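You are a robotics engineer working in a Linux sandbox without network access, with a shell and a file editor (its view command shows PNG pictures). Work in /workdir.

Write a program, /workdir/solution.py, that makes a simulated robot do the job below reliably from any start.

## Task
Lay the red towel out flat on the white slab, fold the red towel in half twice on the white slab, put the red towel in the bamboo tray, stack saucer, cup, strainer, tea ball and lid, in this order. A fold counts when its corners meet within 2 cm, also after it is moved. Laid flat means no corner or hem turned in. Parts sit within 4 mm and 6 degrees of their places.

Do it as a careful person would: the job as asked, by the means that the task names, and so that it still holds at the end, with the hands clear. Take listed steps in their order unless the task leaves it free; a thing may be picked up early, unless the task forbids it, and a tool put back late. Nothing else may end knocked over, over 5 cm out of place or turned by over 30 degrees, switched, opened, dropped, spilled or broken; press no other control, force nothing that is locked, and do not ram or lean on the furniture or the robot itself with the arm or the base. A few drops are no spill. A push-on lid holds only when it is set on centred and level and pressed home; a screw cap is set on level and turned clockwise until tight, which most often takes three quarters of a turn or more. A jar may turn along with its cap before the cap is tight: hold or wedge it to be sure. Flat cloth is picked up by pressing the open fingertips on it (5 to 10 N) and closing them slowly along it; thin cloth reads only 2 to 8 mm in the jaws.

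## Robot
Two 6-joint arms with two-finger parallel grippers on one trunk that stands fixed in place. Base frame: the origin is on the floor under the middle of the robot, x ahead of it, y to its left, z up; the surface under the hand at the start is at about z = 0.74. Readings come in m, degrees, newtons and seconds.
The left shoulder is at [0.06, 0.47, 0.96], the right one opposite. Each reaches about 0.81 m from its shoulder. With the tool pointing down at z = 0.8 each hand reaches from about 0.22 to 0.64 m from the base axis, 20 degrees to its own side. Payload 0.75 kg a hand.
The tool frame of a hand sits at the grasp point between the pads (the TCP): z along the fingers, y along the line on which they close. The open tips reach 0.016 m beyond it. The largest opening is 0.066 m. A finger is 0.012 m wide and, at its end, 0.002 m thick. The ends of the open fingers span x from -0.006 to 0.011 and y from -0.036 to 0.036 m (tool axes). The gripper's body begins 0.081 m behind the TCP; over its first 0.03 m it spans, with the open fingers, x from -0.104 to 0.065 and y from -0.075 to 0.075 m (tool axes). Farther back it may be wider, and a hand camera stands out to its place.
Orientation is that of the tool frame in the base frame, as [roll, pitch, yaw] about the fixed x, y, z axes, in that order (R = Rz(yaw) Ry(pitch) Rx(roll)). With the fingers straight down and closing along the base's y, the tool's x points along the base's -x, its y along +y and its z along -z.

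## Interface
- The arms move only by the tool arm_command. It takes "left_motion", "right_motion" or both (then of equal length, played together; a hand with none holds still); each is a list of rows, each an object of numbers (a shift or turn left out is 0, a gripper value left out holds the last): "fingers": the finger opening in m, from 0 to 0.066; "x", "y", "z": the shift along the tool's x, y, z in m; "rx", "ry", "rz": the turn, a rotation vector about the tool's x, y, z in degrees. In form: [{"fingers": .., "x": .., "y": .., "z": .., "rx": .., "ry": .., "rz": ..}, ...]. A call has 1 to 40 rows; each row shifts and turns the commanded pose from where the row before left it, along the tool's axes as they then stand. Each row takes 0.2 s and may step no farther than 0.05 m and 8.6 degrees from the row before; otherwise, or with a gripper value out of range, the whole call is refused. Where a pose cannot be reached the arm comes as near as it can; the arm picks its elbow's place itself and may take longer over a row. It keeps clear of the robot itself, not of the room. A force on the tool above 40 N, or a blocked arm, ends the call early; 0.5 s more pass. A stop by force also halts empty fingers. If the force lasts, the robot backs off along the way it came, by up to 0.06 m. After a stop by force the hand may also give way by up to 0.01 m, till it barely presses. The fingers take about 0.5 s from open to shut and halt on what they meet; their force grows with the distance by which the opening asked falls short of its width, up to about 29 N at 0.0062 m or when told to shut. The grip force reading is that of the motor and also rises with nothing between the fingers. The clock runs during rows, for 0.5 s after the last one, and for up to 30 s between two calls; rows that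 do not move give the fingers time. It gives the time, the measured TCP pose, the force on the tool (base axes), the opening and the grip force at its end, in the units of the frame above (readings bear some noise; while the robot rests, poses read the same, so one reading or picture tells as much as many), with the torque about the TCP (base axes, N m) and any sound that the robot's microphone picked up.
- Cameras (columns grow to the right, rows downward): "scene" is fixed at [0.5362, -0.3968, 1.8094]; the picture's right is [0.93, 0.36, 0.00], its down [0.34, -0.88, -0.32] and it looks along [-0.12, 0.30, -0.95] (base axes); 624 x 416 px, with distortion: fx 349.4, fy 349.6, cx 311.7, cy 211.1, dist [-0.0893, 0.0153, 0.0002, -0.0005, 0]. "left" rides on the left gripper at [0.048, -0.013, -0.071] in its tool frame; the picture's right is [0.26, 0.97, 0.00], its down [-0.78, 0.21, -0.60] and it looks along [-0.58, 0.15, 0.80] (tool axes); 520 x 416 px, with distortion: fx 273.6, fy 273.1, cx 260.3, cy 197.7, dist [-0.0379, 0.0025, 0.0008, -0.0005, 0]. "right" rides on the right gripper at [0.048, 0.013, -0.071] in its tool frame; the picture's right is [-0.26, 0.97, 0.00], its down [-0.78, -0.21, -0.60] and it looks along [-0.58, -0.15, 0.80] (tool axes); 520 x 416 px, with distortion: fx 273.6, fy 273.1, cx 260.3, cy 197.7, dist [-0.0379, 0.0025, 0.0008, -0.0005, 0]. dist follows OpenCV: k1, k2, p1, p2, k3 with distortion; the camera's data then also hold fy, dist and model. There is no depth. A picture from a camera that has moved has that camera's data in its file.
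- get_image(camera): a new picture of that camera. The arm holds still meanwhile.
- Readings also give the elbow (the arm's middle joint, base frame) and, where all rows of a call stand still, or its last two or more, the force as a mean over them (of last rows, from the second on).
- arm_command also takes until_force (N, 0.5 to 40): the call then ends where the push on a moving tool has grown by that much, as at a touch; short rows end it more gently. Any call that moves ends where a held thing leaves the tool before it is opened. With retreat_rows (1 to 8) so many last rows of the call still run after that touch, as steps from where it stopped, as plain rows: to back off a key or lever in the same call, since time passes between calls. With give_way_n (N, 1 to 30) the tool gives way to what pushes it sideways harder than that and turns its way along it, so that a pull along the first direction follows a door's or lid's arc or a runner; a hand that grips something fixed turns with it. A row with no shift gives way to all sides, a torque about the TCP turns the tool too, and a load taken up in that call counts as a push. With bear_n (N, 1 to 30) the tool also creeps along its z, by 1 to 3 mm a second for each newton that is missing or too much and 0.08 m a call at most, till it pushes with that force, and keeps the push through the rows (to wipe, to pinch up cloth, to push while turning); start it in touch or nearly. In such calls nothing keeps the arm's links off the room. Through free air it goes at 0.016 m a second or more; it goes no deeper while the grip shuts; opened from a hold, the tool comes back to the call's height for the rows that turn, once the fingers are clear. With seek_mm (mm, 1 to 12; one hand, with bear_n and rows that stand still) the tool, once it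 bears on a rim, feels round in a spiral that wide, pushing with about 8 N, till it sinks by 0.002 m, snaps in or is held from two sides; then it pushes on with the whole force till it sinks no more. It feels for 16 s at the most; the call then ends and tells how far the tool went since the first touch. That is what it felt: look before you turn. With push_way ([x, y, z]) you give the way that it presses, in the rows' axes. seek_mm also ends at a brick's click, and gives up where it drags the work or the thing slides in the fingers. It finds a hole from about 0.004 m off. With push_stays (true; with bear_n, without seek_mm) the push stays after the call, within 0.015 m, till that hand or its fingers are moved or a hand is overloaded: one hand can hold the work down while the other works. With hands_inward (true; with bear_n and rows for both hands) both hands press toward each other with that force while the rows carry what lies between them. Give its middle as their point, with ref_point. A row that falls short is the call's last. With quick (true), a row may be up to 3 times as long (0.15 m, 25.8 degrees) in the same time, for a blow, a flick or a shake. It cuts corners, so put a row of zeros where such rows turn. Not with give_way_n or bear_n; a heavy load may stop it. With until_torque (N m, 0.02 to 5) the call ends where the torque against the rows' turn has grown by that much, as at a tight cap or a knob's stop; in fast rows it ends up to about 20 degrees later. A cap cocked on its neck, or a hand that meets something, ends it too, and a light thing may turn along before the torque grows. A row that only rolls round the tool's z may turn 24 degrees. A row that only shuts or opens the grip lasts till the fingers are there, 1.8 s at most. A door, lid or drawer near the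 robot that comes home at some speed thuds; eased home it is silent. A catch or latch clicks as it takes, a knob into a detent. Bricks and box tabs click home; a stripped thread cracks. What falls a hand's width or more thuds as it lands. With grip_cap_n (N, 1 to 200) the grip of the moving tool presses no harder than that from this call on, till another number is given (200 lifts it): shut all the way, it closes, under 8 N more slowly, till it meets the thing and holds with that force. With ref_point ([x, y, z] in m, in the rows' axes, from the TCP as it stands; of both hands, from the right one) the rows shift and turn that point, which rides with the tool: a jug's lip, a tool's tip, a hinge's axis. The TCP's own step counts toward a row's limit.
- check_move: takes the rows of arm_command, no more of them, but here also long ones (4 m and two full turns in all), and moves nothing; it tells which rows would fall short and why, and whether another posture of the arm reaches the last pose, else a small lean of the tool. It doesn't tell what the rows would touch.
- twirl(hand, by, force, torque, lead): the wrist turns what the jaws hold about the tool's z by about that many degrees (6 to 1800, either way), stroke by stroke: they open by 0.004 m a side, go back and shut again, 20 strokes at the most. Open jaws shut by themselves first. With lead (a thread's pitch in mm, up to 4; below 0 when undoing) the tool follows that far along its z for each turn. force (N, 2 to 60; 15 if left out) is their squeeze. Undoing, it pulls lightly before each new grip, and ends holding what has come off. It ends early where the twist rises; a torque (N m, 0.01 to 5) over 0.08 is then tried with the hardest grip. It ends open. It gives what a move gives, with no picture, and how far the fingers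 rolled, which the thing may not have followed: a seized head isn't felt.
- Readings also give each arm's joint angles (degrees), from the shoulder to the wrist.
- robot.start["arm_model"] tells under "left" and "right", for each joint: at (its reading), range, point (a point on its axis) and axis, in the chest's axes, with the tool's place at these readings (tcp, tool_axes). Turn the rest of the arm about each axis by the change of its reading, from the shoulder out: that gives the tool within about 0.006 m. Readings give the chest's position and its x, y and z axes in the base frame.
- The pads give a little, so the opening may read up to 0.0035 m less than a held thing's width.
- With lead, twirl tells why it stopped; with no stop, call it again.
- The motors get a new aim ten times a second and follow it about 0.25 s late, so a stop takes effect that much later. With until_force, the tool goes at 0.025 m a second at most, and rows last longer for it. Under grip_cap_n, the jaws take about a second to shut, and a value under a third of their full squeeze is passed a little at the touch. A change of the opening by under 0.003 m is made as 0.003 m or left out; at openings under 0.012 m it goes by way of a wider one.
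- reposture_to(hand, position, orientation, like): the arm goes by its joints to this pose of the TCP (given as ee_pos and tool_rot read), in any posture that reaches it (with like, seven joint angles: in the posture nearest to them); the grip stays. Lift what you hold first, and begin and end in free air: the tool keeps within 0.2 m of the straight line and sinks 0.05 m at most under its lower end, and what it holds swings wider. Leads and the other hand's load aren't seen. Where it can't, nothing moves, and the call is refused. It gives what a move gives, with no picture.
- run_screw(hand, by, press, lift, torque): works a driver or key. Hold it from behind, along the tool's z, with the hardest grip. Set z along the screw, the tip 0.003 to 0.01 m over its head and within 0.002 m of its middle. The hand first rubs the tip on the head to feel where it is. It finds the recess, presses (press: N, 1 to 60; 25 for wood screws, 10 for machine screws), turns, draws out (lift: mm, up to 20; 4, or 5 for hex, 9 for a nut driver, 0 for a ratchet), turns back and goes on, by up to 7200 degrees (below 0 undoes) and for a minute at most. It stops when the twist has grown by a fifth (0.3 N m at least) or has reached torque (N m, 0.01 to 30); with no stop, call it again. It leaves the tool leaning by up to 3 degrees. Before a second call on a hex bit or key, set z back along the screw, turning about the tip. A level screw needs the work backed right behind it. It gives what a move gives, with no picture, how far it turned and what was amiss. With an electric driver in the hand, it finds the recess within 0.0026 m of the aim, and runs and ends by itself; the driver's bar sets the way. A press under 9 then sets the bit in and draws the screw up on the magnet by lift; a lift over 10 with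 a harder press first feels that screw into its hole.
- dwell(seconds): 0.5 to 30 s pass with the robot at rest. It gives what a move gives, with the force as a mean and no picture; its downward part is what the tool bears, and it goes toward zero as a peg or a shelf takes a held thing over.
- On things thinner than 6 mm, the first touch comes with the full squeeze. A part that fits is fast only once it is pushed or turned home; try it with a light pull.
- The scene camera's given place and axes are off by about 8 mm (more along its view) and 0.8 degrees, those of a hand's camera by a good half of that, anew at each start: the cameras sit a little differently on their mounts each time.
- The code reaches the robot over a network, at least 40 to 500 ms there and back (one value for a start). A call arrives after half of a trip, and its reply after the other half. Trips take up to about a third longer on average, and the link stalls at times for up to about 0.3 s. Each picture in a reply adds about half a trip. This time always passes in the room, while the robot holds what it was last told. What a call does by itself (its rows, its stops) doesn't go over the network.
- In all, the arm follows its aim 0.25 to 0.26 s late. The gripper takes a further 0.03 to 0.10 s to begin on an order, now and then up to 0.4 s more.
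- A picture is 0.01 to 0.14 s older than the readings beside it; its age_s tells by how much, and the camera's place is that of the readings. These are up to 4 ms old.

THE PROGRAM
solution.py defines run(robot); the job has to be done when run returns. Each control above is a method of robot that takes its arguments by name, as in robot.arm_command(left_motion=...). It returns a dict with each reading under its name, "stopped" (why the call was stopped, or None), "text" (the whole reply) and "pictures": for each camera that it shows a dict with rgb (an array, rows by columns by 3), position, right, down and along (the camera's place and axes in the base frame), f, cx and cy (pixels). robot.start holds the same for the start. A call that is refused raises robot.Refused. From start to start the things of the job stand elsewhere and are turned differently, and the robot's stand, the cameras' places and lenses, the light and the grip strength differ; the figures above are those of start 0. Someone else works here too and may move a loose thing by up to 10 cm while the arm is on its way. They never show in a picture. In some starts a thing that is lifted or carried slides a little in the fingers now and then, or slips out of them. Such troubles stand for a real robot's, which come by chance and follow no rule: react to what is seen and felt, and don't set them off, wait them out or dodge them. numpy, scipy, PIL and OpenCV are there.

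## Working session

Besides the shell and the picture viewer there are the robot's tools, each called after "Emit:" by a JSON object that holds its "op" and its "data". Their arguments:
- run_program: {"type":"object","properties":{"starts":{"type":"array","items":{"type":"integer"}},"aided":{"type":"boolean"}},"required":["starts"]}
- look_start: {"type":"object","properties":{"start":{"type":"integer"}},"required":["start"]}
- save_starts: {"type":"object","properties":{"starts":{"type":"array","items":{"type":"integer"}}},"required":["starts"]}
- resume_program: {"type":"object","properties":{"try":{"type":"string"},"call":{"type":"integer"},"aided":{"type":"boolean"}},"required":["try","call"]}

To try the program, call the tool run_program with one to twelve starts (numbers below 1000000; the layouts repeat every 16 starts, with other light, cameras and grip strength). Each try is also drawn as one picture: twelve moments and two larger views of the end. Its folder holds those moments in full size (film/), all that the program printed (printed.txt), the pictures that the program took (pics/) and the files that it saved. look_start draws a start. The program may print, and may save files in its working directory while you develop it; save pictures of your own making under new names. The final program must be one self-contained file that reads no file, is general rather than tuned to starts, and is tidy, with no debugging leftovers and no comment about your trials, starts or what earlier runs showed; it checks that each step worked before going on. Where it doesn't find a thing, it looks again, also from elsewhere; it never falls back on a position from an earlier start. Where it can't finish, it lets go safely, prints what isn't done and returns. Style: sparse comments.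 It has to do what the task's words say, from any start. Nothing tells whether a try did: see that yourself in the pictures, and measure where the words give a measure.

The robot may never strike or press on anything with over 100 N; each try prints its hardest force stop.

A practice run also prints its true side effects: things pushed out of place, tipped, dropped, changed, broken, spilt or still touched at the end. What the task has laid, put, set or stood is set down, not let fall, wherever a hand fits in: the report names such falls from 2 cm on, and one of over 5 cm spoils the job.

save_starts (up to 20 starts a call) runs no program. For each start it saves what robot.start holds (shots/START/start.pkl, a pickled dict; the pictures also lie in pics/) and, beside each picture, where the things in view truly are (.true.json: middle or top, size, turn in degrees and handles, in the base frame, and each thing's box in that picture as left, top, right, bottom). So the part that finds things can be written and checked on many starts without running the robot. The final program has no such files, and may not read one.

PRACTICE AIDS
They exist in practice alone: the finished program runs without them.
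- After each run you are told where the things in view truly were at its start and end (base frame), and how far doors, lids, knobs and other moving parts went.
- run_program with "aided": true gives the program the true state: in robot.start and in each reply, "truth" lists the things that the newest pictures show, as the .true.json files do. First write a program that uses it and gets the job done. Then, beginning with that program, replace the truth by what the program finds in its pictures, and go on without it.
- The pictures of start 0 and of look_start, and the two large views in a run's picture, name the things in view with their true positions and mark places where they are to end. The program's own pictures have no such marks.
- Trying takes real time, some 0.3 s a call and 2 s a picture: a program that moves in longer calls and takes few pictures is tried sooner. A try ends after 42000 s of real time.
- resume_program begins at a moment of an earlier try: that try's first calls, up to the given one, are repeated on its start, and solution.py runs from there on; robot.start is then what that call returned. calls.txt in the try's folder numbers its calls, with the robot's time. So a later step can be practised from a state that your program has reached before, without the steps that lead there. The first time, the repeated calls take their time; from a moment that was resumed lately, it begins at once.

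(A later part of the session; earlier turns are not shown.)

```bash
cd /workdir && cat src/base.py && cat src/fold.py
```

```text
from functools import cached_property

import numpy as np
import cv2
from scipy import ndimage, optimize
from scipy.spatial.transform import Rotation as Rot

TIP = np.array([0.003, 0.0, 0.016])     # middle of the fingertips, tool axes
UPPER, FORE, WRIST = np.array([0.0595, 0.0, 0.3]), 0.3, 0.2
LOW = np.radians([-170, -100, 24, -170, 16, -172])
HIGH = np.radians([170, 68, 174, 170, 123, 172])
BAND = np.radians([0.12, 0.7, 0.4, 0.25, 0.22, 0.15])      # how far friction holds a joint behind its order
STIFF = np.array([45.0, 160, 140, 12, 35, 12])              # N m a radian
BODY_BALLS = [(x, y, -0.089, 0.017) for x in (-0.014, 0.014) for y in (-0.06, -0.03, 0, 0.03, 0.06)] + \
             [(-0.085, 0, -0.115, 0.031), (-0.045, 0, -0.125, 0.02), (0, 0, -0.125, 0.032), (0, 0, -0.16, 0.032)]
FINGER_BALLS = [(0.003, 0.001, 0.011, 0.006), (0.002, 0.005, -0.004, 0.011), (0.001, 0.008, -0.027, 0.018), (0, 0.008, -0.055, 0.027)]
SHUT_FINGERS = np.array([(x, s * y, z) for s in (-1, 1) for xs, y, z in (((-2, 9), 4, 16), ((-12, 14), 17, -14), ((-28, 26), 42, -45)) for x in xs]) / 1000
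OPEN = 0.066
SLAB = (0.4, 0.5)
UP = np.array([0.0, 0.0, 1.0])


class Trouble(Exception):
    pass


class Slip(Exception):
    pass


# ---------------------------------------------------------------- geometry

def unit(v):
    v = np.asarray(v, float)
    return v / max(np.linalg.norm(v), 1e-9)


def dist(a, b):
    return float(np.linalg.norm(np.asarray(a)[:2] - np.asarray(b)[:2]))


def heading(v):
    return np.degrees(np.arctan2(v[1], v[0]))


def direction(deg):
    return np.array([np.cos(np.radians(deg)), np.sin(np.radians(deg)), 0.0])


def wrap(angle, period=360.0):
    return (angle + period / 2) % period - period / 2


def at(p, z):
    return np.array([p[0], p[1], z], float)


def about_y(a):
    c, s = np.cos(a), np.sin(a)
    return np.array([[c, 0, s], [0, 1, 0], [-s, 0, c]])


def about_z(a):
    c, s = np.cos(a), np.sin(a)
    return np.array([[c, -s, 0], [s, c, 0], [0, 0, 1]])


def turned(vector):
    return cv2.Rodrigues(np.array(vector, float))[0]


def turn_between(Ra, Rb):
    return Rot.from_matrix(Ra.T @ Rb).as_rotvec()


def tool(yaw, tilt=0.0, spin=0.0):
    """Fingers down, leaning by tilt toward the heading yaw and closing across it, then spun about their own axis."""
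    return about_z(np.radians(yaw)) @ about_y(np.radians(180 - tilt)) @ about_z(np.radians(spin))


# ---------------------------------------------------------------- arms

class Hand:
    """Poses are those of the fingertips' middle; joint vectors are in radians, without the offsets the motors don't see."""

    def __init__(self, name, start):
        self.name, self.side = name, 1.0 if name == 'left' else -1.0
        self.shoulder = np.array(start['chest position'], float) + start['arm_model'][name]['point'][1]
        self.offset, self.shift = np.zeros(6), np.zeros(3)
        self.mount = self.load = None
        self.read(start)
        self.order = self.aim = self.slack = self.q

    def links(self, q):
        upper = about_z(q[0]) @ about_y(q[1])
        fore = upper @ about_y(q[2])
        R = fore @ about_z(q[3]) @ about_y(q[4]) @ about_z(q[5])
        elbow = self.shoulder + self.shift + upper @ UPPER
        wrist = elbow + FORE * fore[:, 2]
        return elbow, wrist, wrist + WRIST * R[:, 2], R

    def forward(self, q):
        _, _, tcp, R = self.links(q)
        return tcp + R @ TIP, R

    def inverse(self, tip, R, near):
        w = tip - R @ TIP - WRIST * R[:, 2] - self.shoulder - self.shift
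        upper, crook = np.linalg.norm(UPPER), np.arctan2(UPPER[0], UPPER[2])
        bend = np.arccos(np.clip((w @ w - upper ** 2 - FORE ** 2) / (2 * upper * FORE), -1, 1))
        rise = np.arctan2(np.hypot(w[0], w[1]), w[2]) - np.arctan2(FORE * np.sin(bend), upper + FORE * np.cos(bend))
        arm = [np.arctan2(w[1], w[0]), rise - crook, bend + crook]
        M = (about_z(arm[0]) @ about_y(arm[1] + arm[2])).T @ R
        a, b, c = np.arctan2(M[1, 2], M[0, 2]), np.arccos(np.clip(M[2, 2], -1, 1)), np.arctan2(M[2, 1], -M[2, 0])
        return near + wrap(np.array(arm + [a, b, c]) - near, 2 * np.pi)

    def read(self, reply):
        n, s = self.name, -self.side
        j = reply[n + '_joint angles']
        R = Rot.from_euler('xyz', reply[n + '_tool_rot'], degrees=True).as_matrix()
        rough = np.radians([s * j[0], j[1], j[3], s * j[4], j[5], s * j[6]])
        fine = self.inverse(reply[n + '_ee_pos'] + self.shift + R @ TIP, R, rough)
        self.q = fine if np.abs(fine - rough).max() < 0.01 else rough
        self.gap, self.force = reply[n + '_finger_gap'], np.array(reply[n + '_ft_force'], float)

    def order_for(self, aim, gain=1.0):
        """The order that brings the joints to aim: friction holds each a dead band behind its order, at slack."""
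        change = aim - self.slack
        moves = np.abs(change) > 0.15 * BAND
        self.slack = np.where(moves, self.slack + change, self.slack)
        self.order = np.where(moves, self.slack + np.sign(change) * BAND - (1 - gain) * change, self.order)
        self.aim = aim
        return self.order

    def row(self, a, b):
        (_, _, p, R), (_, _, p2, R2) = self.links(a), self.links(b)
        return [*map(float, R.T @ (p2 - p)), *map(float, np.degrees(turn_between(R, R2)))]

    def pushing(self, force):
        """The aim at which the soft joints push with this force where the fingertips are held up."""
        tip = self.forward(self.aim)[0]
        return self.aim + np.array([(self.forward(self.aim + 1e-4 * e)[0] - tip) @ force for e in np.eye(6)]) / 1e-4 / STIFF

    @property
    def pose(self):
        return self.forward(self.q + self.offset)

    @property
    def tip(self):
        return self.pose[0]

    @property
    def goal(self):
        return self.forward(self.aim + self.offset)

    def bearing(self, p):
        return heading(np.asarray(p)[:2] - self.shoulder[:2])

    def reaches(self, tip, R, spare=0.0):
        q = self.inverse(np.asarray(tip, float), R, np.array([0, 0, 1, 0, 1.0, 0]))
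        return bool(np.all(q > LOW + np.radians(spare)) and np.all(q < HIGH - np.radians(spare)))

    def tilt_for(self, tip, yaw, wish=0.0):
        """The tilt nearest to wish with which tip is reached with ease, or None."""
        tilts = sorted(np.arange(-45.0, 80.0), key=lambda t: abs(t - wish))
        return next((t for t in tilts if self.reaches(tip, tool(yaw, t), 4)), None)

    def lean(self, tip, yaw=None, wish=0.0):
        yaw = self.bearing(tip) if yaw is None else yaw
        tilt = self.tilt_for(tip, yaw, wish)
        if tilt is None:
            raise Trouble(f'the {self.name} hand does not reach {np.round(tip, 2)}')
        return tool(yaw, tilt)

    def ease(self, tip, R, spare=4.0):
        """R, leant toward or away from the shoulder by as little as the reach needs."""
        axis = np.cross(direction(self.bearing(tip)), UP)
        for tilt in sorted(np.radians(np.arange(-60.0, 80.0, 2)), key=abs):
            if self.reaches(tip, turned(tilt * axis) @ R, spare):
                return turned(tilt * axis) @ R
        raise Trouble(f'the {self.name} hand does not reach {np.round(tip, 2)}')

    def balls(self, tip, R, gap=OPEN):
        """Centres and radii of balls that fill the hand and the forearm."""
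        fingers = [(x, s * (gap / 2 + y), z, r) for s in (-1, 1) for x, y, z, r in FINGER_BALLS]
        own = np.array(BODY_BALLS + fingers + [(0.05, -0.013 * self.side, -0.073, 0.017)])
        elbow, wrist, tcp, _ = self.links(self.inverse(np.asarray(tip, float), R, np.array([0, 0, 1, 0, 1.0, 0])))
        return np.r_[tcp + own[:, :3] @ R.T, np.linspace(wrist, elbow, 7)], np.r_[own[:, 3], [0.035] * 7]


def space(a, b):
    """Least distance between two sets of balls."""
    return float((np.linalg.norm(a[0][:, None] - b[0], axis=2) - a[1][:, None] - b[1]).min())


class Rig:
    def __init__(self, robot):
        self.robot = robot
        self.left, self.right = Hand('left', robot.start), Hand('right', robot.start)
        self.hands = (self.left, self.right)
        self.last = robot.start
        self.table = 0.74
        self.scene = self.slab = self.slab_yaw = self.border = None
        self.white = {}

    def send(self, tracks, free=True, gain=1.0, **options):
        """tracks: hand -> [(joints, opening)], one a row. True if all rows were played."""
        rows = {h: [] for h in tracks}
        for steps in zip(*tracks.values()):
            before = {h: h.order for h in tracks}
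            moves = {h: h.order_for(aim, gain) - before[h] for h, (aim, _) in zip(tracks, steps)}
            sizes = [np.linalg.norm(np.reshape(h.row(before[h], h.order), (2, 3)), axis=1) for h in tracks]
            n = int(np.max(sizes / np.array([0.045, 7.8]))) + 1
            for h, (_, opening) in zip(tracks, steps):
                for k in range(n):
                    row = dict(zip(('x', 'y', 'z', 'rx', 'ry', 'rz'), h.row(before[h] + moves[h] * k / n, before[h] + moves[h] * (k + 1) / n)))
                    rows[h].append(row if opening is None else dict(row, fingers=float(np.clip(opening, 0, OPEN))))
        played = True
        for k in range(0, len(rows[h]), 40):
            if played:
                self.last = self.robot.arm_command(**{h.name + '_motion': r[k:k + 40] for h, r in rows.items()}, **options)
                played = not (self.last['stopped'] or 'short by' in self.last['text'])
        for h in self.hands:
            h.read(self.last)
        for h in tracks:
            if not played:
                h.order = h.aim = h.slack = h.q
            elif free:
                h.order, h.slack = h.order + h.q - h.slack, h.q
        return played

    def go(self, goals, step=0.03, turn=6.0, rest=0, **options):
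        """goals: hand -> (tip, rotation, opening) or a list of such; None keeps a value. The hands move together."""
        goals = {h: g if isinstance(g, list) else [g] for h, g in goals.items()}
        tracks = {h: [] for h in goals}
        now = {h: h.goal for h in goals}
        for k in range(len(next(iter(goals.values())))):
            legs, n = {}, 1
            for h, g in goals.items():
                tip, R, opening = (tuple(g[k]) + (None, None))[:3]
                tip, R = now[h][0] if tip is None else np.asarray(tip, float), now[h][1] if R is None else R
                legs[h] = (*now[h], tip, turn_between(now[h][1], R), opening)
                n = max(n, np.linalg.norm(tip - now[h][0]) / step, np.degrees(np.linalg.norm(legs[h][3])) / turn)
                now[h] = (tip, R)
            n = int(np.ceil(n - 1e-6))
            for h, (a, Ra, b, w, opening) in legs.items():
                for i in range(1, n + 1):
                    near, tip = (tracks[h][-1][0] if tracks[h] else h.aim) + h.offset, a + (b - a) * i / n
                    q = h.inverse(tip, h.ease(tip, Ra @ turned(w * i / n), 0), near)
                    tracks[h].append((q - h.offset, opening))
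        return self.send({h: t + [t[-1]] * rest for h, t in tracks.items()}, **options)

    def settle(self, hands, within=0.0015, tries=3, height=None):
        """Repeats the last aim till the fingertips are there, within that much aside and that height."""
        for _ in range(tries):
            off = [h for h in hands if dist(h.tip, h.goal[0]) > within or abs(h.tip[2] - h.goal[0][2]) > (height or within)]
            if off:
                self.send({h: [(h.aim, None)] * 2 for h in off}, gain=0.5)

    def fingers(self, hands, opening, **options):
        """Moves only the fingers, and waits till they stand."""
        for _ in range(6):
            before = [h.gap for h in hands]
            self.last = self.robot.arm_command(**{h.name + '_motion': [{'fingers': float(opening)}] for h in hands}, **options)
            for h in self.hands:
                h.read(self.last)
            if all(abs(h.gap - gap) < 0.0004 or abs(h.gap - opening) < 0.001 for h, gap in zip(hands, before)):
                break

    def picture(self, camera):
        self.seen = self.robot.get_image(camera=camera)
        return self.seen['pictures'][camera]

    def look(self, hand=None):
        return self.place(View(self.picture(hand.name if hand else 'scene'), hand))

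    def place(self, view):
        hand = view.hand
        if self.scene is None:
            return view
        view.white = self.white[hand]
        view.clear = np.ones(view.rgb.shape[:2], np.uint8)
        if hand:
            _, _, tcp, R = hand.links(hand.q + hand.offset)
            view.p, view.R = tcp + R @ hand.mount[0], R @ hand.mount[1]
            if hand.gap > 0.02:
                view.clear[hand.fingers] = 0
            else:
                cv2.fillConvexPoly(view.clear, cv2.convexHull(view.pixels(tcp + SHUT_FINGERS @ R.T).astype(np.int32)), 0)
        else:
            view.p, view.R = self.scene
        return view


# ---------------------------------------------------------------- folding

PLEAT = 0.046       # how much of the towel goes into a pleat at its edge
V = dict(f1=(3, 5), f2=(3, 4), d1=0.001, d2=0.002, shift=0.008, end1=0.0, end2=0.0)


class Edge:
    """An edge of the towel, pleated by both hands near its ends. One of them, eye, looks along it from outside.

    middle lies between the hands, and yaw is the heading from there into the cloth."""

    def __init__(self, rig, ends, eye, insets):
        self.rig, self.eye, self.insets = rig, eye, insets
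        self.aim_at(ends)
        rig.go({h: (*pose, OPEN) for h, pose in self.poses(0.01, 0.08).items()}, rest=1)
        self.aim_at([see_corner(rig, h, end, self.yaw)[0] for h, end in zip(rig.hands, ends)])

    def aim_at(self, ends):
        middle, self.yaw, self.width = edge_between(*ends)
        self.apart = self.width - sum(self.insets)
        self.middle = at(middle, self.rig.table) + (self.insets[1] - self.insets[0]) / 2 * direction(self.yaw + 90)
        self.tilts = {}
        for h in self.rig.hands:
            wish = 6 if h is self.eye else -22 * (self.apart < 0.19)
            tilts = [h.tilt_for(self.spot(h, ahead, 0), self.yaw - 90 * self.eye.side, wish) for ahead in (0.02, PLEAT)]
            self.tilts[h] = max([wish] + [min(t, 20) for t in tilts if t is not None])

    def spot(self, h, ahead, height):
        return self.middle + ahead * direction(self.yaw) + h.side * self.apart / 2 * direction(self.yaw + 90) + height * UP

    def poses(self, ahead, height, roll=0.0):
        """The jaws stand across the edge, rolled forward by roll or by as much more as the reach needs."""
        far = other(self.rig, self.eye)
        for roll in np.radians(np.arange(roll, 50)):
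            poses = {h: (self.spot(h, ahead, height), turned(roll * direction(self.yaw - 90)) @ tool(self.yaw - 90 * self.eye.side, tilt))
                     for h, tilt in self.tilts.items()}
            if far.reaches(*poses[far], 3):
                break
        return {h: (p, h.ease(p, R, 1)) for h, (p, R) in poses.items()}

    def take(self, thickness, forces):
        """The inner fingertips hold the cloth down while the outer ones push its edge in along the table."""
        rig = self.rig

        def poses(gap, height=0.0):
            return self.poses(PLEAT + 0.007 - gap / 2, height, np.degrees(thickness / gap))

        rig.go({h: [(*poses(0.06, height)[h], 0.06) for height in (0.05, 0.018)] for h in rig.hands})
        rig.settle(rig.hands, 0.002)
        rig.go(poses(0.06, 0.001), step=0.005, free=False)
        for _ in range(4):
            tracks, first = {h: [] for h in rig.hands}, max(h.gap for h in rig.hands)
            for gap in np.linspace(first, 0.014, int(first / 0.008) + 1):
                for (h, pose), force in zip(poses(gap).items(), forces):
                    h.aim = h.inverse(*pose, h.aim + h.offset) - h.offset
                    tracks[h].append((h.pushing(force * (0.5 * direction(self.yaw) - UP)), gap))
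            if rig.send(tracks, free=False):
                break
        for h in rig.hands: print('   pleat', h.name, self.tilts[h], h.gap, ((h.tip - poses(0.014)[h][0]) @ np.array([direction(self.yaw), direction(self.yaw + 90), UP]).T * 1000).round(1), h.force); rig.look(h, 'x')
        for _ in range(3):
            if rig.go({h: [(*pose, 0)] * 2 for h, pose in poses(0.01).items()}, free=False):
                break
        layers(rig, 'taken', self.middle, self.yaw)
        return all(holds(h) for h in rig.hands)

    def lead(self, path, step):
        """Along a path of (way ahead of middle, height)."""
        draw(self.rig, [self.poses(*point) for point in path], step=step, rest=1, free=False)

    def swing(self, middle, yaw, height, step):
        """Takes the hands to this middle and heading."""
        start, first, path = at((self.rig.left.goal[0] + self.rig.right.goal[0]) / 2, middle[2]), self.yaw, []
        for share in (0.25, 0.5, 0.75, 1):
            self.middle, self.yaw = start + share * (middle - start), first + min(1.3 * share, 1) * (yaw - first)
            path.append(self.poses(0, height))
        draw(self.rig, path, step=step, rest=2, free=False)

    def bring_over(self, legs):
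        """Moves the edge over to the opposite one, looking after each leg where that lies. True if its corners showed."""
        ends, seen = {h: self.middle + h.side * self.width / 2 * direction(self.yaw + 90) for h in self.rig.hands}, set()
        for leg in legs:
            self.lead(leg, 0.012)
            for h, end in ends.items():
                ends[h], _, clear = see_corner(self.rig, h, end, self.yaw - 90 * h.side, 'over')
                if clear > 20:
                    seen.add(h)
                else:
                    ends[h] = end + (see_edge(self.rig, h, end - 0.025 * h.side * direction(self.yaw + 90), self.yaw) or 0) * direction(self.yaw)
            _, self.yaw, width = edge_between(*ends.values())
            self.middle = at(ends[self.rig.right], self.rig.table) + (self.insets[1] + self.apart / 2) * direction(self.yaw + 90)
            layers(self.rig, 'over %.0f %.0f' % (self.yaw, width * 1000), self.middle, self.yaw, False)
        return len(seen) == 2 and abs(width - self.width) < 0.02

    def lay(self, shift, extra):
        """Sets the edge down, shifted to the left by that much, lets the pleats spring open and pats them flat."""
        self.middle = self.middle + shift * direction(self.yaw + 90) + extra * direction(self.yaw)
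        self.lead([(-PLEAT - 0.003, 0.02), (-PLEAT, 0.012)], 0.008)
        layers(self.rig, 'down', self.middle, self.yaw)
        for path in [(0, 0.012, 0.012, 0), (0, 0.014, 0.03, 4), (0, 0.018, 0.05, 9), (0, 0.03, 0.05, 0)], [(0.022, 0.03, 0.024, 0), (0.022, 0.004, 0.024, 0), (0.022, 0.06, 0.024, 0)]:
            self.rig.go({h: [(*self.poses(ahead + gap / 2 - PLEAT - 0.006, height, roll)[h], gap) for ahead, height, gap, roll in path]
                         for h in self.rig.hands}, step=0.008, free=False)
            layers(self.rig, 'opened', self.middle, self.yaw); [self.rig.look(h, 'x') for h in self.rig.hands]


def draw_aside(rig, sheet):
    """Draws the flat towel to where both hands reach its left edge. Gives that edge's ends."""
    shift = np.minimum([0.28, 0.08, 0] - at(sheet.corners[1], 0), 0)
    if np.linalg.norm(shift) > 0.008:
        centre = sheet.corners.mean(0)
        slide(rig, (centre, sheet.yaw), (centre + shift, sheet.yaw), {rig.right: 0.15 * unit(shift - [0, 0.03, 0])[:2]})
        sheet = Sheet(stand_back(rig, 'slid'))
    return sheet.corners[:2]


def first_fold(rig, sheet):
    """Lifts the towel by a short edge, lays its other half down at a slant, and turns the held half over onto that."""
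    edge = Edge(rig, draw_aside(rig, sheet), rig.right, (0.022, 0.022))
    if abs(edge.width - SHORT) > 0.03 or not edge.take(V['d1'], V['f1']):
        raise Slip
    edge.lead([(0.048, 0.025), (0.062, 0.09), (0.075, 0.2), (0.075, 0.375)], 0.02)
    for _ in range(3):
        tail, yaw = at([0.51, np.clip(rig.border - 0.23, -0.07, -0.04)], rig.table), -35.0
        edge.swing(tail - 0.025 * direction(yaw), yaw, 0.375, 0.02)
        edge.middle = tail
        layers(rig, 'hang', tail, yaw)
        for leg in [(-0.025, 0.35), (-0.05, 0.315), (-0.095, 0.275)], [(-0.145, 0.235), (-0.18, 0.18)]:
            edge.lead(leg, 0.016)
            layers(rig, 'land', tail, yaw)
        if edge.bring_over([[(-0.175, 0.135), (-0.12, 0.095)], [(-0.075, 0.06)], [(-0.054, 0.03)]]):
            break
        edge.lead([(-0.1, 0.2), (-0.06, 0.375)], 0.025)
    else:
        raise Slip
    edge.lay(V['shift'], V['end1'])
    sheet = Sheet(stand_back(rig, 'fold1'), (LONG / 2, SHORT), edge.yaw + 90)
    layers(rig, 'RESULT fold1', edge.middle, edge.yaw, False)
    if abs(sheet.share - 1.03) > 0.1 or np.abs(sheet.lack).max() > 0.025:
        raise Slip
    return sheet


def second_fold(rig, sheet):
    """Draws the towel near by one side and turns that over onto the other."""
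    edge = Edge(rig, sheet.corners[1:3], rig.left, (0.018, 0.028))
    if abs(edge.width - LONG / 2) > 0.025 or not edge.take(V['d2'], V['f2']):
        raise Slip
    edge.lead([(0.048, 0.025, 4)], 0.012)
    tail, yaw = at([0.455, -0.03], rig.table), 30.0
    edge.swing(tail - 0.218 * direction(yaw), yaw, 0.036, 0.012)
    edge.middle = tail + 0.015 * direction(yaw + 90)
    if not edge.bring_over([[(-0.195, 0.062), (-0.15, 0.085)], [(-0.1, 0.078)], [(-0.066, 0.052)], [(-0.052, 0.028)]]):
        raise Slip
    edge.lay(0, V['end2'])
    sheet = Sheet(stand_back(rig, 'fold2'), (LONG / 2, SHORT / 2), edge.yaw - 180)
    pile(rig, 'RESULT fold2', edge.yaw, False)
    if abs(sheet.share - 1) > 0.2 or np.abs(sheet.lack).max() > 0.035:
        raise Slip
    return sheet


def take_spine(rig, packet):
    """Grips the middle of the second fold: one fingertip stays on the packet and the other comes in low. Gives the place."""
    h, way = rig.right, direction(packet.yaw)
    middle = at(packet.corners[[0, 3]].mean(0), rig.table)
    rig.go({h: (middle + 0.1 * UP, h.ease(middle + 0.1 * UP, tool(packet.yaw + 90)), OPEN)}, rest=1)
    out = see_edge(rig, h, middle, packet.yaw, 0.008)
    if out is None:
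        raise Slip
    inner = middle + (out - 0.042) * way
    R = h.ease(inner + 0.026 * way, tool(packet.yaw + 90), 6)

    def pose(gap, height=0.0):
        return inner + gap / 2 * way + height * UP, turned(min(0.006 / gap, 0.35) * direction(packet.yaw + 90)) @ R, gap

    rig.go({h: [pose(0.052, 0.06), pose(0.052, 0.03)]})
    rig.settle([h], 0.002)
    rig.go({h: pose(0.052)}, step=0.006, free=False)
    rig.look(h, 'x')
    for _ in range(3):
        if rig.go({h: [pose(gap) for gap in np.linspace(max(h.gap, 0.014), 0.014, 7)[1:]] + [(pose(0.008, 0.002)[0], None, 0)] * 2}, free=False):
            break
    rig.look(h, 'x'); pile(rig, 'spine shut', packet.yaw + 180, False)
    if not holds(h):
        raise Slip
    return inner


def stow(rig, packet):
    """Draws the packet by its spine into the tray."""
    h, (centre, yaw) = rig.right, find_tray(rig)
    start, way, back = take_spine(rig, packet), direction(packet.yaw), direction(yaw + 90)
    end = centre - 0.05 * back
    guides = np.array([start + 0.015 * way, start + 0.06 * direction(packet.yaw + 25), end + 0.32 * back - [0.02, 0, 0], end + 0.22 * back])
    draw(rig, [{h: (guides[0] + 0.03 * UP,)}], step=0.008, free=False)
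    path = [(np.array([(1 - u) ** 3, 3 * u * (1 - u) ** 2, 3 * u * u * (1 - u), u ** 3]) @ guides + 0.03 * UP, np.interp(u, (0, 0.7), (packet.yaw + 90, yaw)))
            for u in np.linspace(0, 1, 10)[1:]]
    draw(rig, [{h: (p, h.ease(p, tool(turn)))} for p, turn in path], step=0.015, free=False)
    pile(rig, 'dragged', yaw + 90)
    path = [end + behind * back + height * UP for behind, height in ((0.17, 0.055), (0.11, 0.055), (0.06, 0.04), (0.02, 0.028), (0, 0.014))]
    draw(rig, [{h: (p, tool(yaw))} for p in path], step=0.01, free=False)
    let_go(rig, [h])
    hover(rig, {h: centre + [-0.09, 0.06, 0]})
    Sheet(stand_back(rig, 'stowed'), (LONG / 2, SHORT / 2), yaw - 90)
    pile(rig, 'RESULT stowed', yaw + 90, False)
```

```bash
cd /workdir && cat src/towel.py src/flat.py
```

```text
# ---------------------------------------------------------------- handling the towel

BITE = 0.022        # how far inside a corner the fingers close


def holds(h):
    return 0.0007 < h.gap < 0.016


def other(rig, h):
    return rig.right if h is rig.left else rig.left


def nearest_x(rig):
    return max(rig.slab[0] - 0.2, 0.245)


def has_room(rig, points):
    """Whether a hand there keeps clear of the robot's stand and the tea things."""
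    return (points[..., 0] > nearest_x(rig) - 0.015) & (points[..., 1] < rig.border - 0.03)


def carry(h, p, tilt=0.0, yaw=None):
    p = np.array(p, float)
    return p, h.lean(p, yaw, tilt)


def draw(rig, path, **options):
    """Moves hands that hold the towel through these poses. Raises Slip if one loses it."""
    for _ in range(3):
        played = rig.go({h: [poses[h] for poses in path] for h in path[0]}, **options)
        if not all(holds(h) for h in path[0]):
            print('   SLIP', [(h.gap, h.tip) for h in path[0]])
            raise Slip
        if played:
            break
        path = path[int(np.argmin([sum(np.linalg.norm(h.tip - poses[h][0]) for h in poses) for poses in path])):]


def overview(rig, tag=''):
    top = Top(rig.look(None, tag), rig.slab + [0, -0.1, 0.001], 0.56, 0.002)
    if not top.cloth.any():
        raise Trouble('the towel was not found')
    tell(rig, tag)
    return top


def stand_back(rig, tag=''):
    """An overview with the hands out of the way. Notes how far the tea things reach onto the slab."""
    park(rig)
    top = overview(rig, tag)
    dark = (top.rgb[..., 0] < 0.6) & top.seen & ~top.shaped(top.cloth, cv2.MORPH_DILATE, 0.012)
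    slab = cv2.fillConvexPoly(np.zeros(dark.shape, np.uint8), top.pixels(rectangle(rig.slab, rig.slab_yaw, SLAB, 0)).astype(np.int32), 1)
    patches, count = ndimage.label(top.shaped(dark & (slab > 0), cv2.MORPH_OPEN, 0.014))
    spans = [top.places(np.argwhere(patches == k + 1)[:, ::-1])[:, 1] - rig.slab[1] for k in range(count)]
    rig.border = rig.slab[1] + max(min([0.24] + [y.min() for y in spans if y.max() > 0.235]), 0.12)
    print('   border %.3f' % (rig.border - rig.slab[1]))
    return top


def facing(h, p, distance=0.12):
    """A pose from which the open fingers point at p."""
    tools = [tool(h.bearing(p), tilt) for tilt in sorted(range(-40, 60, 2), key=abs)]
    R = next((R for R in tools if h.reaches(p - distance * R[:, 2], R, 4)), None)
    if R is None:
        raise Slip
    return p - distance * R[:, 2], R, OPEN


def hover(rig, spots):
    """A close view of each hand's spot."""
    rig.go({h: facing(h, at(p, rig.table)) for h, p in spots.items()})
    return {h: Top(rig.look(h, 'hover'), at(p, rig.table + 0.001), 0.15, 0.001) for h, p in spots.items()}


def pinch(rig, poses, width=OPEN, force=1.0):
    """Gathers the cloth with the fingertips on the table, and eases off to shut them."""
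    rig.go({h: [(p + 0.05 * UP, R, width), (p + 0.012 * UP, R)] for h, (p, R) in poses.items()})
    rig.settle(poses, 0.002)
    rig.go({h: (p - 0.002 * UP, R) for h, (p, R) in poses.items()}, step=0.005, free=False)
    down = {h: h.aim for h in poses}
    e1 = {h: h.tip - poses[h][0] for h in poses}
    for _ in range(3):
        rows = int(max(h.gap for h in poses) / 0.009) + 1
        if rig.send({h: [(h.pushing(-force * UP), w) for w in [None, *np.linspace(h.gap, 0.014, rows + 1)[1:]]] for h in poses}, free=False):
            break
    for _ in range(3):
        if rig.send({h: [(down[h], 0)] * 2 for h in poses}, free=False):
            break
    for h in poses: print('  pinch', h.name, poses[h][0][:2], 'tilt %.0f' % np.degrees(np.arccos(-poses[h][1][2, 2])), 'down', (e1[h] * 1000).round(1), 'shut', ((h.tip - poses[h][0]) * 1000).round(1), 'gap', h.gap, 't', rig.last['clock'])
    return all(holds(h) for h in poses)


def press_apart(rig, ways, force, lift=0.0):
    """Opens fingers that stand on the cloth: one tip holds it while the other sweeps toward that heading, higher by lift."""
    tracks = {h: [] for h in ways}
    for h, way in ways.items():
        (p, R), first = h.goal, h.gap
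        for gap in [first, *np.linspace(first, OPEN, 9), OPEN]:
            pose = p + (gap - first) / 2 * direction(way), turned(lift / max(gap, 0.04) * direction(way - 90)) @ R
            h.aim = h.inverse(*pose, h.aim + h.offset) - h.offset
            tracks[h].append((h.pushing(-force * UP), gap if gap > first else None))
    for _ in range(3):
        if rig.send(tracks, free=False):
            break
        done = 1 + int(8 * min(h.gap for h in ways) / OPEN)
        tracks = {h: track[done - 11:] for h, track in tracks.items()}
    for h in ways: print('   opened', h.name, ((h.tip - h.goal[0]) * 1000).round(1), h.gap)
    rig.go({h: (h.tip + 0.06 * UP,) for h in ways}, step=0.02)


def let_go(rig, hands):
    rig.go({h: [(None, None, max(h.gap, 0.012)), (None, None, max(h.gap, 0.024)), (h.tip + 0.05 * UP,),
                (*carry(h, at(h.tip, max(h.tip[2] + 0.05, rig.table + 0.12))), OPEN)] for h in hands}, step=0.02)


def edge_between(left, right):
    """Middle, heading into the cloth and width."""
    return (left + right) / 2, heading(left - right) - 90, dist(left, right)


def see_corner(rig, h, guess, yaw, tag='corner'):
    point, inward, legs = fit_corner(Top(rig.look(h, tag), at(guess, rig.table + 0.002), 0.13, 0.0008), guess, yaw, h.side)
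    print('   ', tag, h.name, (point * 1000).round()[:2], 'yaw %.0f legs %.0f' % (inward, legs))
    return point, inward, legs


def see_edge(rig, h, guess, yaw, height=0.002):
    """How far from guess the cloth's outline lies toward the heading yaw, or None."""
    rim = Top(rig.look(h, 'edge'), at(guess, rig.table + height), 0.13, 0.0008).rim - guess
    out, aside = rim @ direction(yaw), rim @ direction(yaw + 90)
    out = out[(np.abs(out) < 0.028) & (np.abs(aside) < 0.025)]
    return float(np.median(out)) if len(out) > 12 else None


def slide(rig, start, goal, spots):
    """Moves the towel from start to goal (centre, heading) under fingertips pressed on each hand's spot (ahead, left)."""
    def poses(share, height):
        centre, yaw = (a + share * (b - a) for a, b in zip(start, goal))
        places = {h: at(centre + ahead * direction(yaw) + left * direction(yaw + 90), rig.table + height) for h, (ahead, left) in spots.items()}
        return {h: (*carry(h, p, 0, yaw - (start[1] + goal[1]) / 2 - 45 * h.side), 0.03) for h, p in places.items()}

    for height in (0.08, 0.015):
        rig.go(poses(0, height))
    rig.go(poses(0, -0.004), step=0.006, free=False)
    rig.go({h: [poses(share, -0.004)[h] for share in (0.33, 0.67, 1)] for h in spots}, step=0.01, free=False)
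    rig.go(poses(1, 0.06), step=0.015)


# ---------------------------------------------------------------- laying the towel flat

DIAGONAL = float(np.hypot(LONG, SHORT))


def lane(rig):
    """Where the middle between the hands keeps clear of the tea things."""
    return min(rig.slab[1] - 0.02, rig.border - 0.25, 0.02)


def end_of(rig, top, way):
    """The cloth's farthest point that way with room for a hand, and the way into the cloth from there."""
    cloth = top.points
    free = cloth[has_room(rig, cloth)]
    if not len(free):
        raise Slip
    point = free[np.argmax(free @ way)]
    return point, unit(cloth[np.linalg.norm(cloth - point, axis=1) < 0.045].mean(0) - point)


def straddling(rig, h, p, inward):
    """A pose with the fingertips level, on both sides of the line from p inward as nearly as the arm can."""
    p = at(p, rig.table)
    off = wrap(heading(inward) - h.bearing(p), 180)
    for share in np.linspace(1, 0, 10):
        yaw = h.bearing(p) + share * off
        tilt = h.tilt_for(p, yaw)
        if tilt is not None and (abs(tilt) <= 20 or share == 0):
            return p, tool(yaw, tilt)
    print('   out of reach', p)
    raise Slip


def nearer_hand(rig, p):
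    return min(rig.hands, key=lambda h: dist(h.shoulder, p))


def take_open_corner(rig, top):
    """Grips a corner that lies open to view. Gives the hand, or None."""
    def handy(c, h):
        return has_room(rig, c.point) and dist(c.point + BITE * c.inward, h.shoulder) < 0.69

    for guess in [c for c in find_corners(top) if handy(c, nearer_hand(rig, c.point))][:3]:
        h = nearer_hand(rig, guess.point)
        park(rig, [other(rig, h)])
        for c in find_corners(hover(rig, {h: guess.point + BITE * guess.inward})[h]):
            print('   candidate', c.point[:2], 'flaw %.2f' % c.flaw, c.flaws.round(1), from_corner(rig, c.point))
            if c.flaw < 1.2 and handy(c, h):
                if pinch(rig, {h: straddling(rig, h, c.point + (BITE + c.ear / 2) * c.inward, c.inward)}):
                    return h
                let_go(rig, [h])
                break


def take_end(rig, h, guess, way):
    """Grips the cloth at its farthest point that way."""
    for bite in (BITE, BITE + 0.01, BITE + 0.02):
        for _ in range(4):
            top = hover(rig, {h: guess})[h]
            point, inward = end_of(rig, top, way)
            guess, moved = point, dist(point, guess)
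            if moved < 0.03:
                break
        print('   end', point[:2], from_corner(rig, point), [(round(c.flaw, 2), c.flaws.round(1)) for c in find_corners(top) if dist(c.point, point) < 0.04][:1])
        if pinch(rig, {h: straddling(rig, h, point + bite * inward, inward)}):
            return
        let_go(rig, [h])
    raise Slip


def trail(rig, h, length):
    """Lets the towel hang out from the hand, and draws its tail out on the table. Gives the tail's likely place and its way."""
    near = np.array([nearest_x(rig) + 0.02, min(-0.14 * h.side, rig.border - 0.06), rig.table])
    far = at([near[0] + 0.235, min(near[1] + 0.3 * h.side, rig.border - 0.08)], rig.table)
    draw(rig, [{h: carry(h, p, tilt)} for p, tilt in ((at(h.tip, max(h.tip[2], rig.table + 0.15)), 15),
                                                      (at((h.tip + near) / 2, rig.table + 0.47), 35), (near + 0.49 * UP, 45))], rest=3)
    draw(rig, [{h: carry(h, near + share * (far - near) + (length - sunk) * UP, tilt)} for share, sunk, tilt in
               ((0, -0.02, 45), (0.32, 0.025, 40), (0.74, 0.1, 35), (1, 0.18, 30))], step=0.02)
    return near + 0.37 * (far - near), unit(near - far)


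def take_lowest_corner(rig, top):
    """Hung up by any point, the towel has a corner lowest. Gives the hand that took it."""
    way = unit([-1.0, -0.2, 0])
    point = end_of(rig, top, way)[0]
    h = nearer_hand(rig, point)
    park(rig, [other(rig, h)])
    take_end(rig, h, point, way)
    way = trail(rig, h, 0.31)[1]
    draw(rig, [{h: carry(h, at(h.tip, rig.table + 0.02))}])
    let_go(rig, [h])
    park(rig, [h])
    take_end(rig, other(rig, h), end_of(rig, overview(rig, 'tail'), way)[0], way)
    return other(rig, h)


def abreast(rig, ahead, height, width, tilt):
    return {h: carry(h, [nearest_x(rig) + ahead, lane(rig) + h.side * width / 2, rig.table + height], tilt, -50 * h.side) for h in rig.hands}


def stretch(rig, ahead, height, least, most):
    """Draws the towel taut between the hands. Gives their distance."""
    draw(rig, [{h: carry(h, at(h.tip, max(h.tip[2], rig.table + 0.14)), 10) for h in rig.hands}, abreast(rig, ahead, height, least, 35)], step=0.025)
    for width in np.arange(least + 0.02, most + 0.001, 0.02):
        draw(rig, [abreast(rig, ahead, height, width, 35)], step=0.006, free=False)
        if width - dist(rig.left.tip, rig.right.tip) > 0.014:
            break
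    print('  taut %.3f' % dist(rig.left.tip, rig.right.tip), held_corners(rig))
    return dist(rig.left.tip, rig.right.tip)


def peak_way(h):
    return unit([1.0, 0.6 * h.side, 0])


def upper_peak(rig, top):
    """Held by its diagonal the towel lies in two peaks. Gives the hand on the upper one's side, told by the stripes."""
    middle = at((rig.left.tip + rig.right.tip) / 2, top.origin[2])
    grain, clear = top.grain(middle + np.mgrid[0.05:0.125:0.002, -0.045:0.045:0.002, 0:1].reshape(3, -1).T)
    off = {h: abs(wrap(grain - heading(end_of(rig, top, peak_way(h))[0] - other(rig, h).tip), 90)) for h in rig.hands}
    print('  peaks grain %.0f clear %.2f' % (grain, clear), np.round(list(off.values())))
    return min(off, key=off.get)


def unfold(rig, h):
    """From a corner in this hand to a towel that lies nearly flat."""
    for tries_left in (1, 0):
        take_end(rig, other(rig, h), *trail(rig, h, DIAGONAL - BITE))
        width = stretch(rig, 0.275, 0.27, 0.34, 0.44)
        draw(rig, [abreast(rig, ahead, height, width - 0.01, tilt) for ahead, height, tilt in
                   ((0.315, 0.23, 35), (0.235, 0.16, 30), (0.075, 0.05, 10), (0.015, 0.015, 0))], step=0.02)
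        if width > DIAGONAL - 0.06 or not tries_left:
            break
        let_go(rig, [other(rig, h)])
        park(rig, [other(rig, h)])
    top = overview(rig, 'diagonal')
    h = upper_peak(rig, top)
    let_go(rig, [h])
    take_end(rig, h, end_of(rig, top, peak_way(h))[0], peak_way(h))
    lay_out(rig)


def lay_out(rig):
    """Lays the towel down by the long edge that the hands hold, drawing it toward the robot."""
    width, ahead = stretch(rig, 0.28, 0.33, 0.3, 0.38), near_hem(rig) - nearest_x(rig)
    draw(rig, [abreast(rig, ahead + way, height, width - 0.006, tilt) for way, height, tilt in
               ((0.34, 0.285, 35), (0.25, 0.23, 30), (0.18, 0.17, 20), (0.09, 0.055, 10), (0.045, 0.015, 0))], step=0.02)
    let_go(rig, rig.hands)


def turn_over(rig, sheet):
    """Brings what is tucked under to the top."""
    for h, corner in zip(rig.hands, sheet.corners[[0, 3]]):
        take_end(rig, h, corner, direction(sheet.yaw + 45 * h.side))
    lay_out(rig)


def near_hem(rig):
    return max(rig.slab[0] - 0.185, 0.275)


def square_up(rig, sheet, y, within):
    """Slides the towel to its place on the slab if it lies farther off than that. True if it did."""
    middle, yaw, _ = edge_between(*sheet.corners[[0, 3]])
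    goal = at([near_hem(rig) + SHORT, y], middle[2])
    off = dist(middle, goal) + 0.003 * abs(yaw) > within
    if off:
        slide(rig, (middle, yaw), (goal, 0.0), {h: (-0.11, 0.13 * h.side) for h in rig.hands})
    return off


def sweep(rig, sheet, k):
    """One hand holds the towel down while the other's fingertips graze it along the diagonal, out over corner k."""
    h = rig.hands[k // 2]
    holder, opposite = other(rig, h), at(sheet.corners[k - 2], rig.table)
    way = unit((1, -1, -1, 1)[k] * SHORT * direction(sheet.yaw) + h.side * LONG * direction(sheet.yaw + 90))
    pin, line = opposite + 0.075 * way, opposite + np.arange(0.285, DIAGONAL + 0.015, 0.005)[:, None] * way
    line = line[has_room(rig, line) & (np.linalg.norm((line - h.shoulder)[:, :2], axis=1) < 0.69)]
    if len(line) < 10 or dist(pin, holder.shoulder) > 0.69:
        return
    lean = 25 if pin[0] > 0.31 else 10
    rig.go({holder: (*carry(holder, pin + 0.08 * UP, lean), 0.06), h: (*carry(h, line[0] + 0.08 * UP), 0.04)})
    rig.go({holder: (pin,), h: carry(h, line[0] + 0.012 * UP)}, step=0.014, free=False)
    rig.send({holder: [(holder.pushing(-12 * UP), None)] * 2}, free=False)
    rig.go({h: [carry(h, p + 0.0015 * UP) for p in line[[0, len(line) // 2, -1]]]}, step=0.012, free=False)
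    print('  swept', k, ((holder.tip - pin) * 1000).round(1), ((h.tip - h.goal[0]) * 1000).round(1))
    rig.go({holder: carry(holder, pin + 0.08 * UP, lean), h: carry(h, line[-1] + 0.08 * UP)})


def turned_in(rig, sheet):
    """Which corners don't show as whole ones from close by."""
    whole = np.zeros(4, bool)
    for pair in ((0, 2), (1, 3)):
        spots = sheet.corners[list(pair)]
        tops = hover(rig, {h: p + 0.015 * unit(sheet.corners.mean(0) - p) for h, p in zip(rig.hands, spots)})
        for h, k in zip(rig.hands, pair):
            seen = [c for c in find_corners(tops[h]) if dist(c.point, sheet.corners[k]) < 0.03]
            print('   corner', k, [(round(c.ear * 1000, 1), c.flaws.round(1), from_corner(rig, c.point)) for c in seen[:1]])
            whole[k] = any(c.ear < 0.007 and c.flaws[0] < 1.3 for c in seen)
    return ~whole


def smooth(rig):
    """Sweeps out the worst corner for as long as that helps. Gives the sheet and whether it lies flat."""
    left = np.full(4, np.inf)
    for sweeps_left in range(7, -1, -1):
        sheet = Sheet(stand_back(rig, 'laid'))
        if sheet.share < 0.55 or abs(sheet.lack[3]) > 0.08:
            break
        if square_up(rig, sheet, lane(rig), 0.05):
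            sheet = Sheet(stand_back(rig, 'laid'))
        flaws = np.maximum(sheet.lack, 0) + 0.5 * sheet.dents
        faults = flaws + np.roll(flaws, 1) + 0.001 * np.maximum(sheet.angles - 105, 0)
        if sheet.share > 0.955 and sheet.lack.max() < 0.02 and sheet.dents.max() < 0.016 and sheet.angles.max() < 122:
            ears = turned_in(rig, sheet)
            if not ears.any():
                return sheet, True
            faults += 0.04 * ears
        worth = np.where(faults < 0.8 * left, faults * [0.7, 1, 1, 0.7], 0)
        k = int(worth.argmax())
        if worth[k] < 0.45 * faults.max() or not sweeps_left:
            break
        left[k] = faults[k]
        sweep(rig, sheet, k)
    return sheet, False


def flatten(rig):
    held = [h for h in rig.hands if holds(h)][:1]
    free = [h for h in rig.hands if h not in held]
    if any(h.gap < 0.06 for h in free):
        let_go(rig, free)
    park(rig, free)
    top = None if held else stand_back(rig, 'state')
    unfold(rig, held[0] if held else take_open_corner(rig, top) or take_lowest_corner(rig, top))
    sheet, flat = smooth(rig)
    if not flat and sheet.share > 0.55 and abs(sheet.lack[3]) < 0.06:
        turn_over(rig, sheet)
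        sheet, flat = smooth(rig)
    if not flat:
        raise Slip
    if np.any(np.abs(sheet.corners - rig.slab)[:, :2] > np.array(SLAB) / 2):
        square_up(rig, sheet, min(rig.slab[1] - 0.035, rig.border - 0.21), 0)
        sheet = Sheet(stand_back(rig, 'laid'))
    return sheet
```

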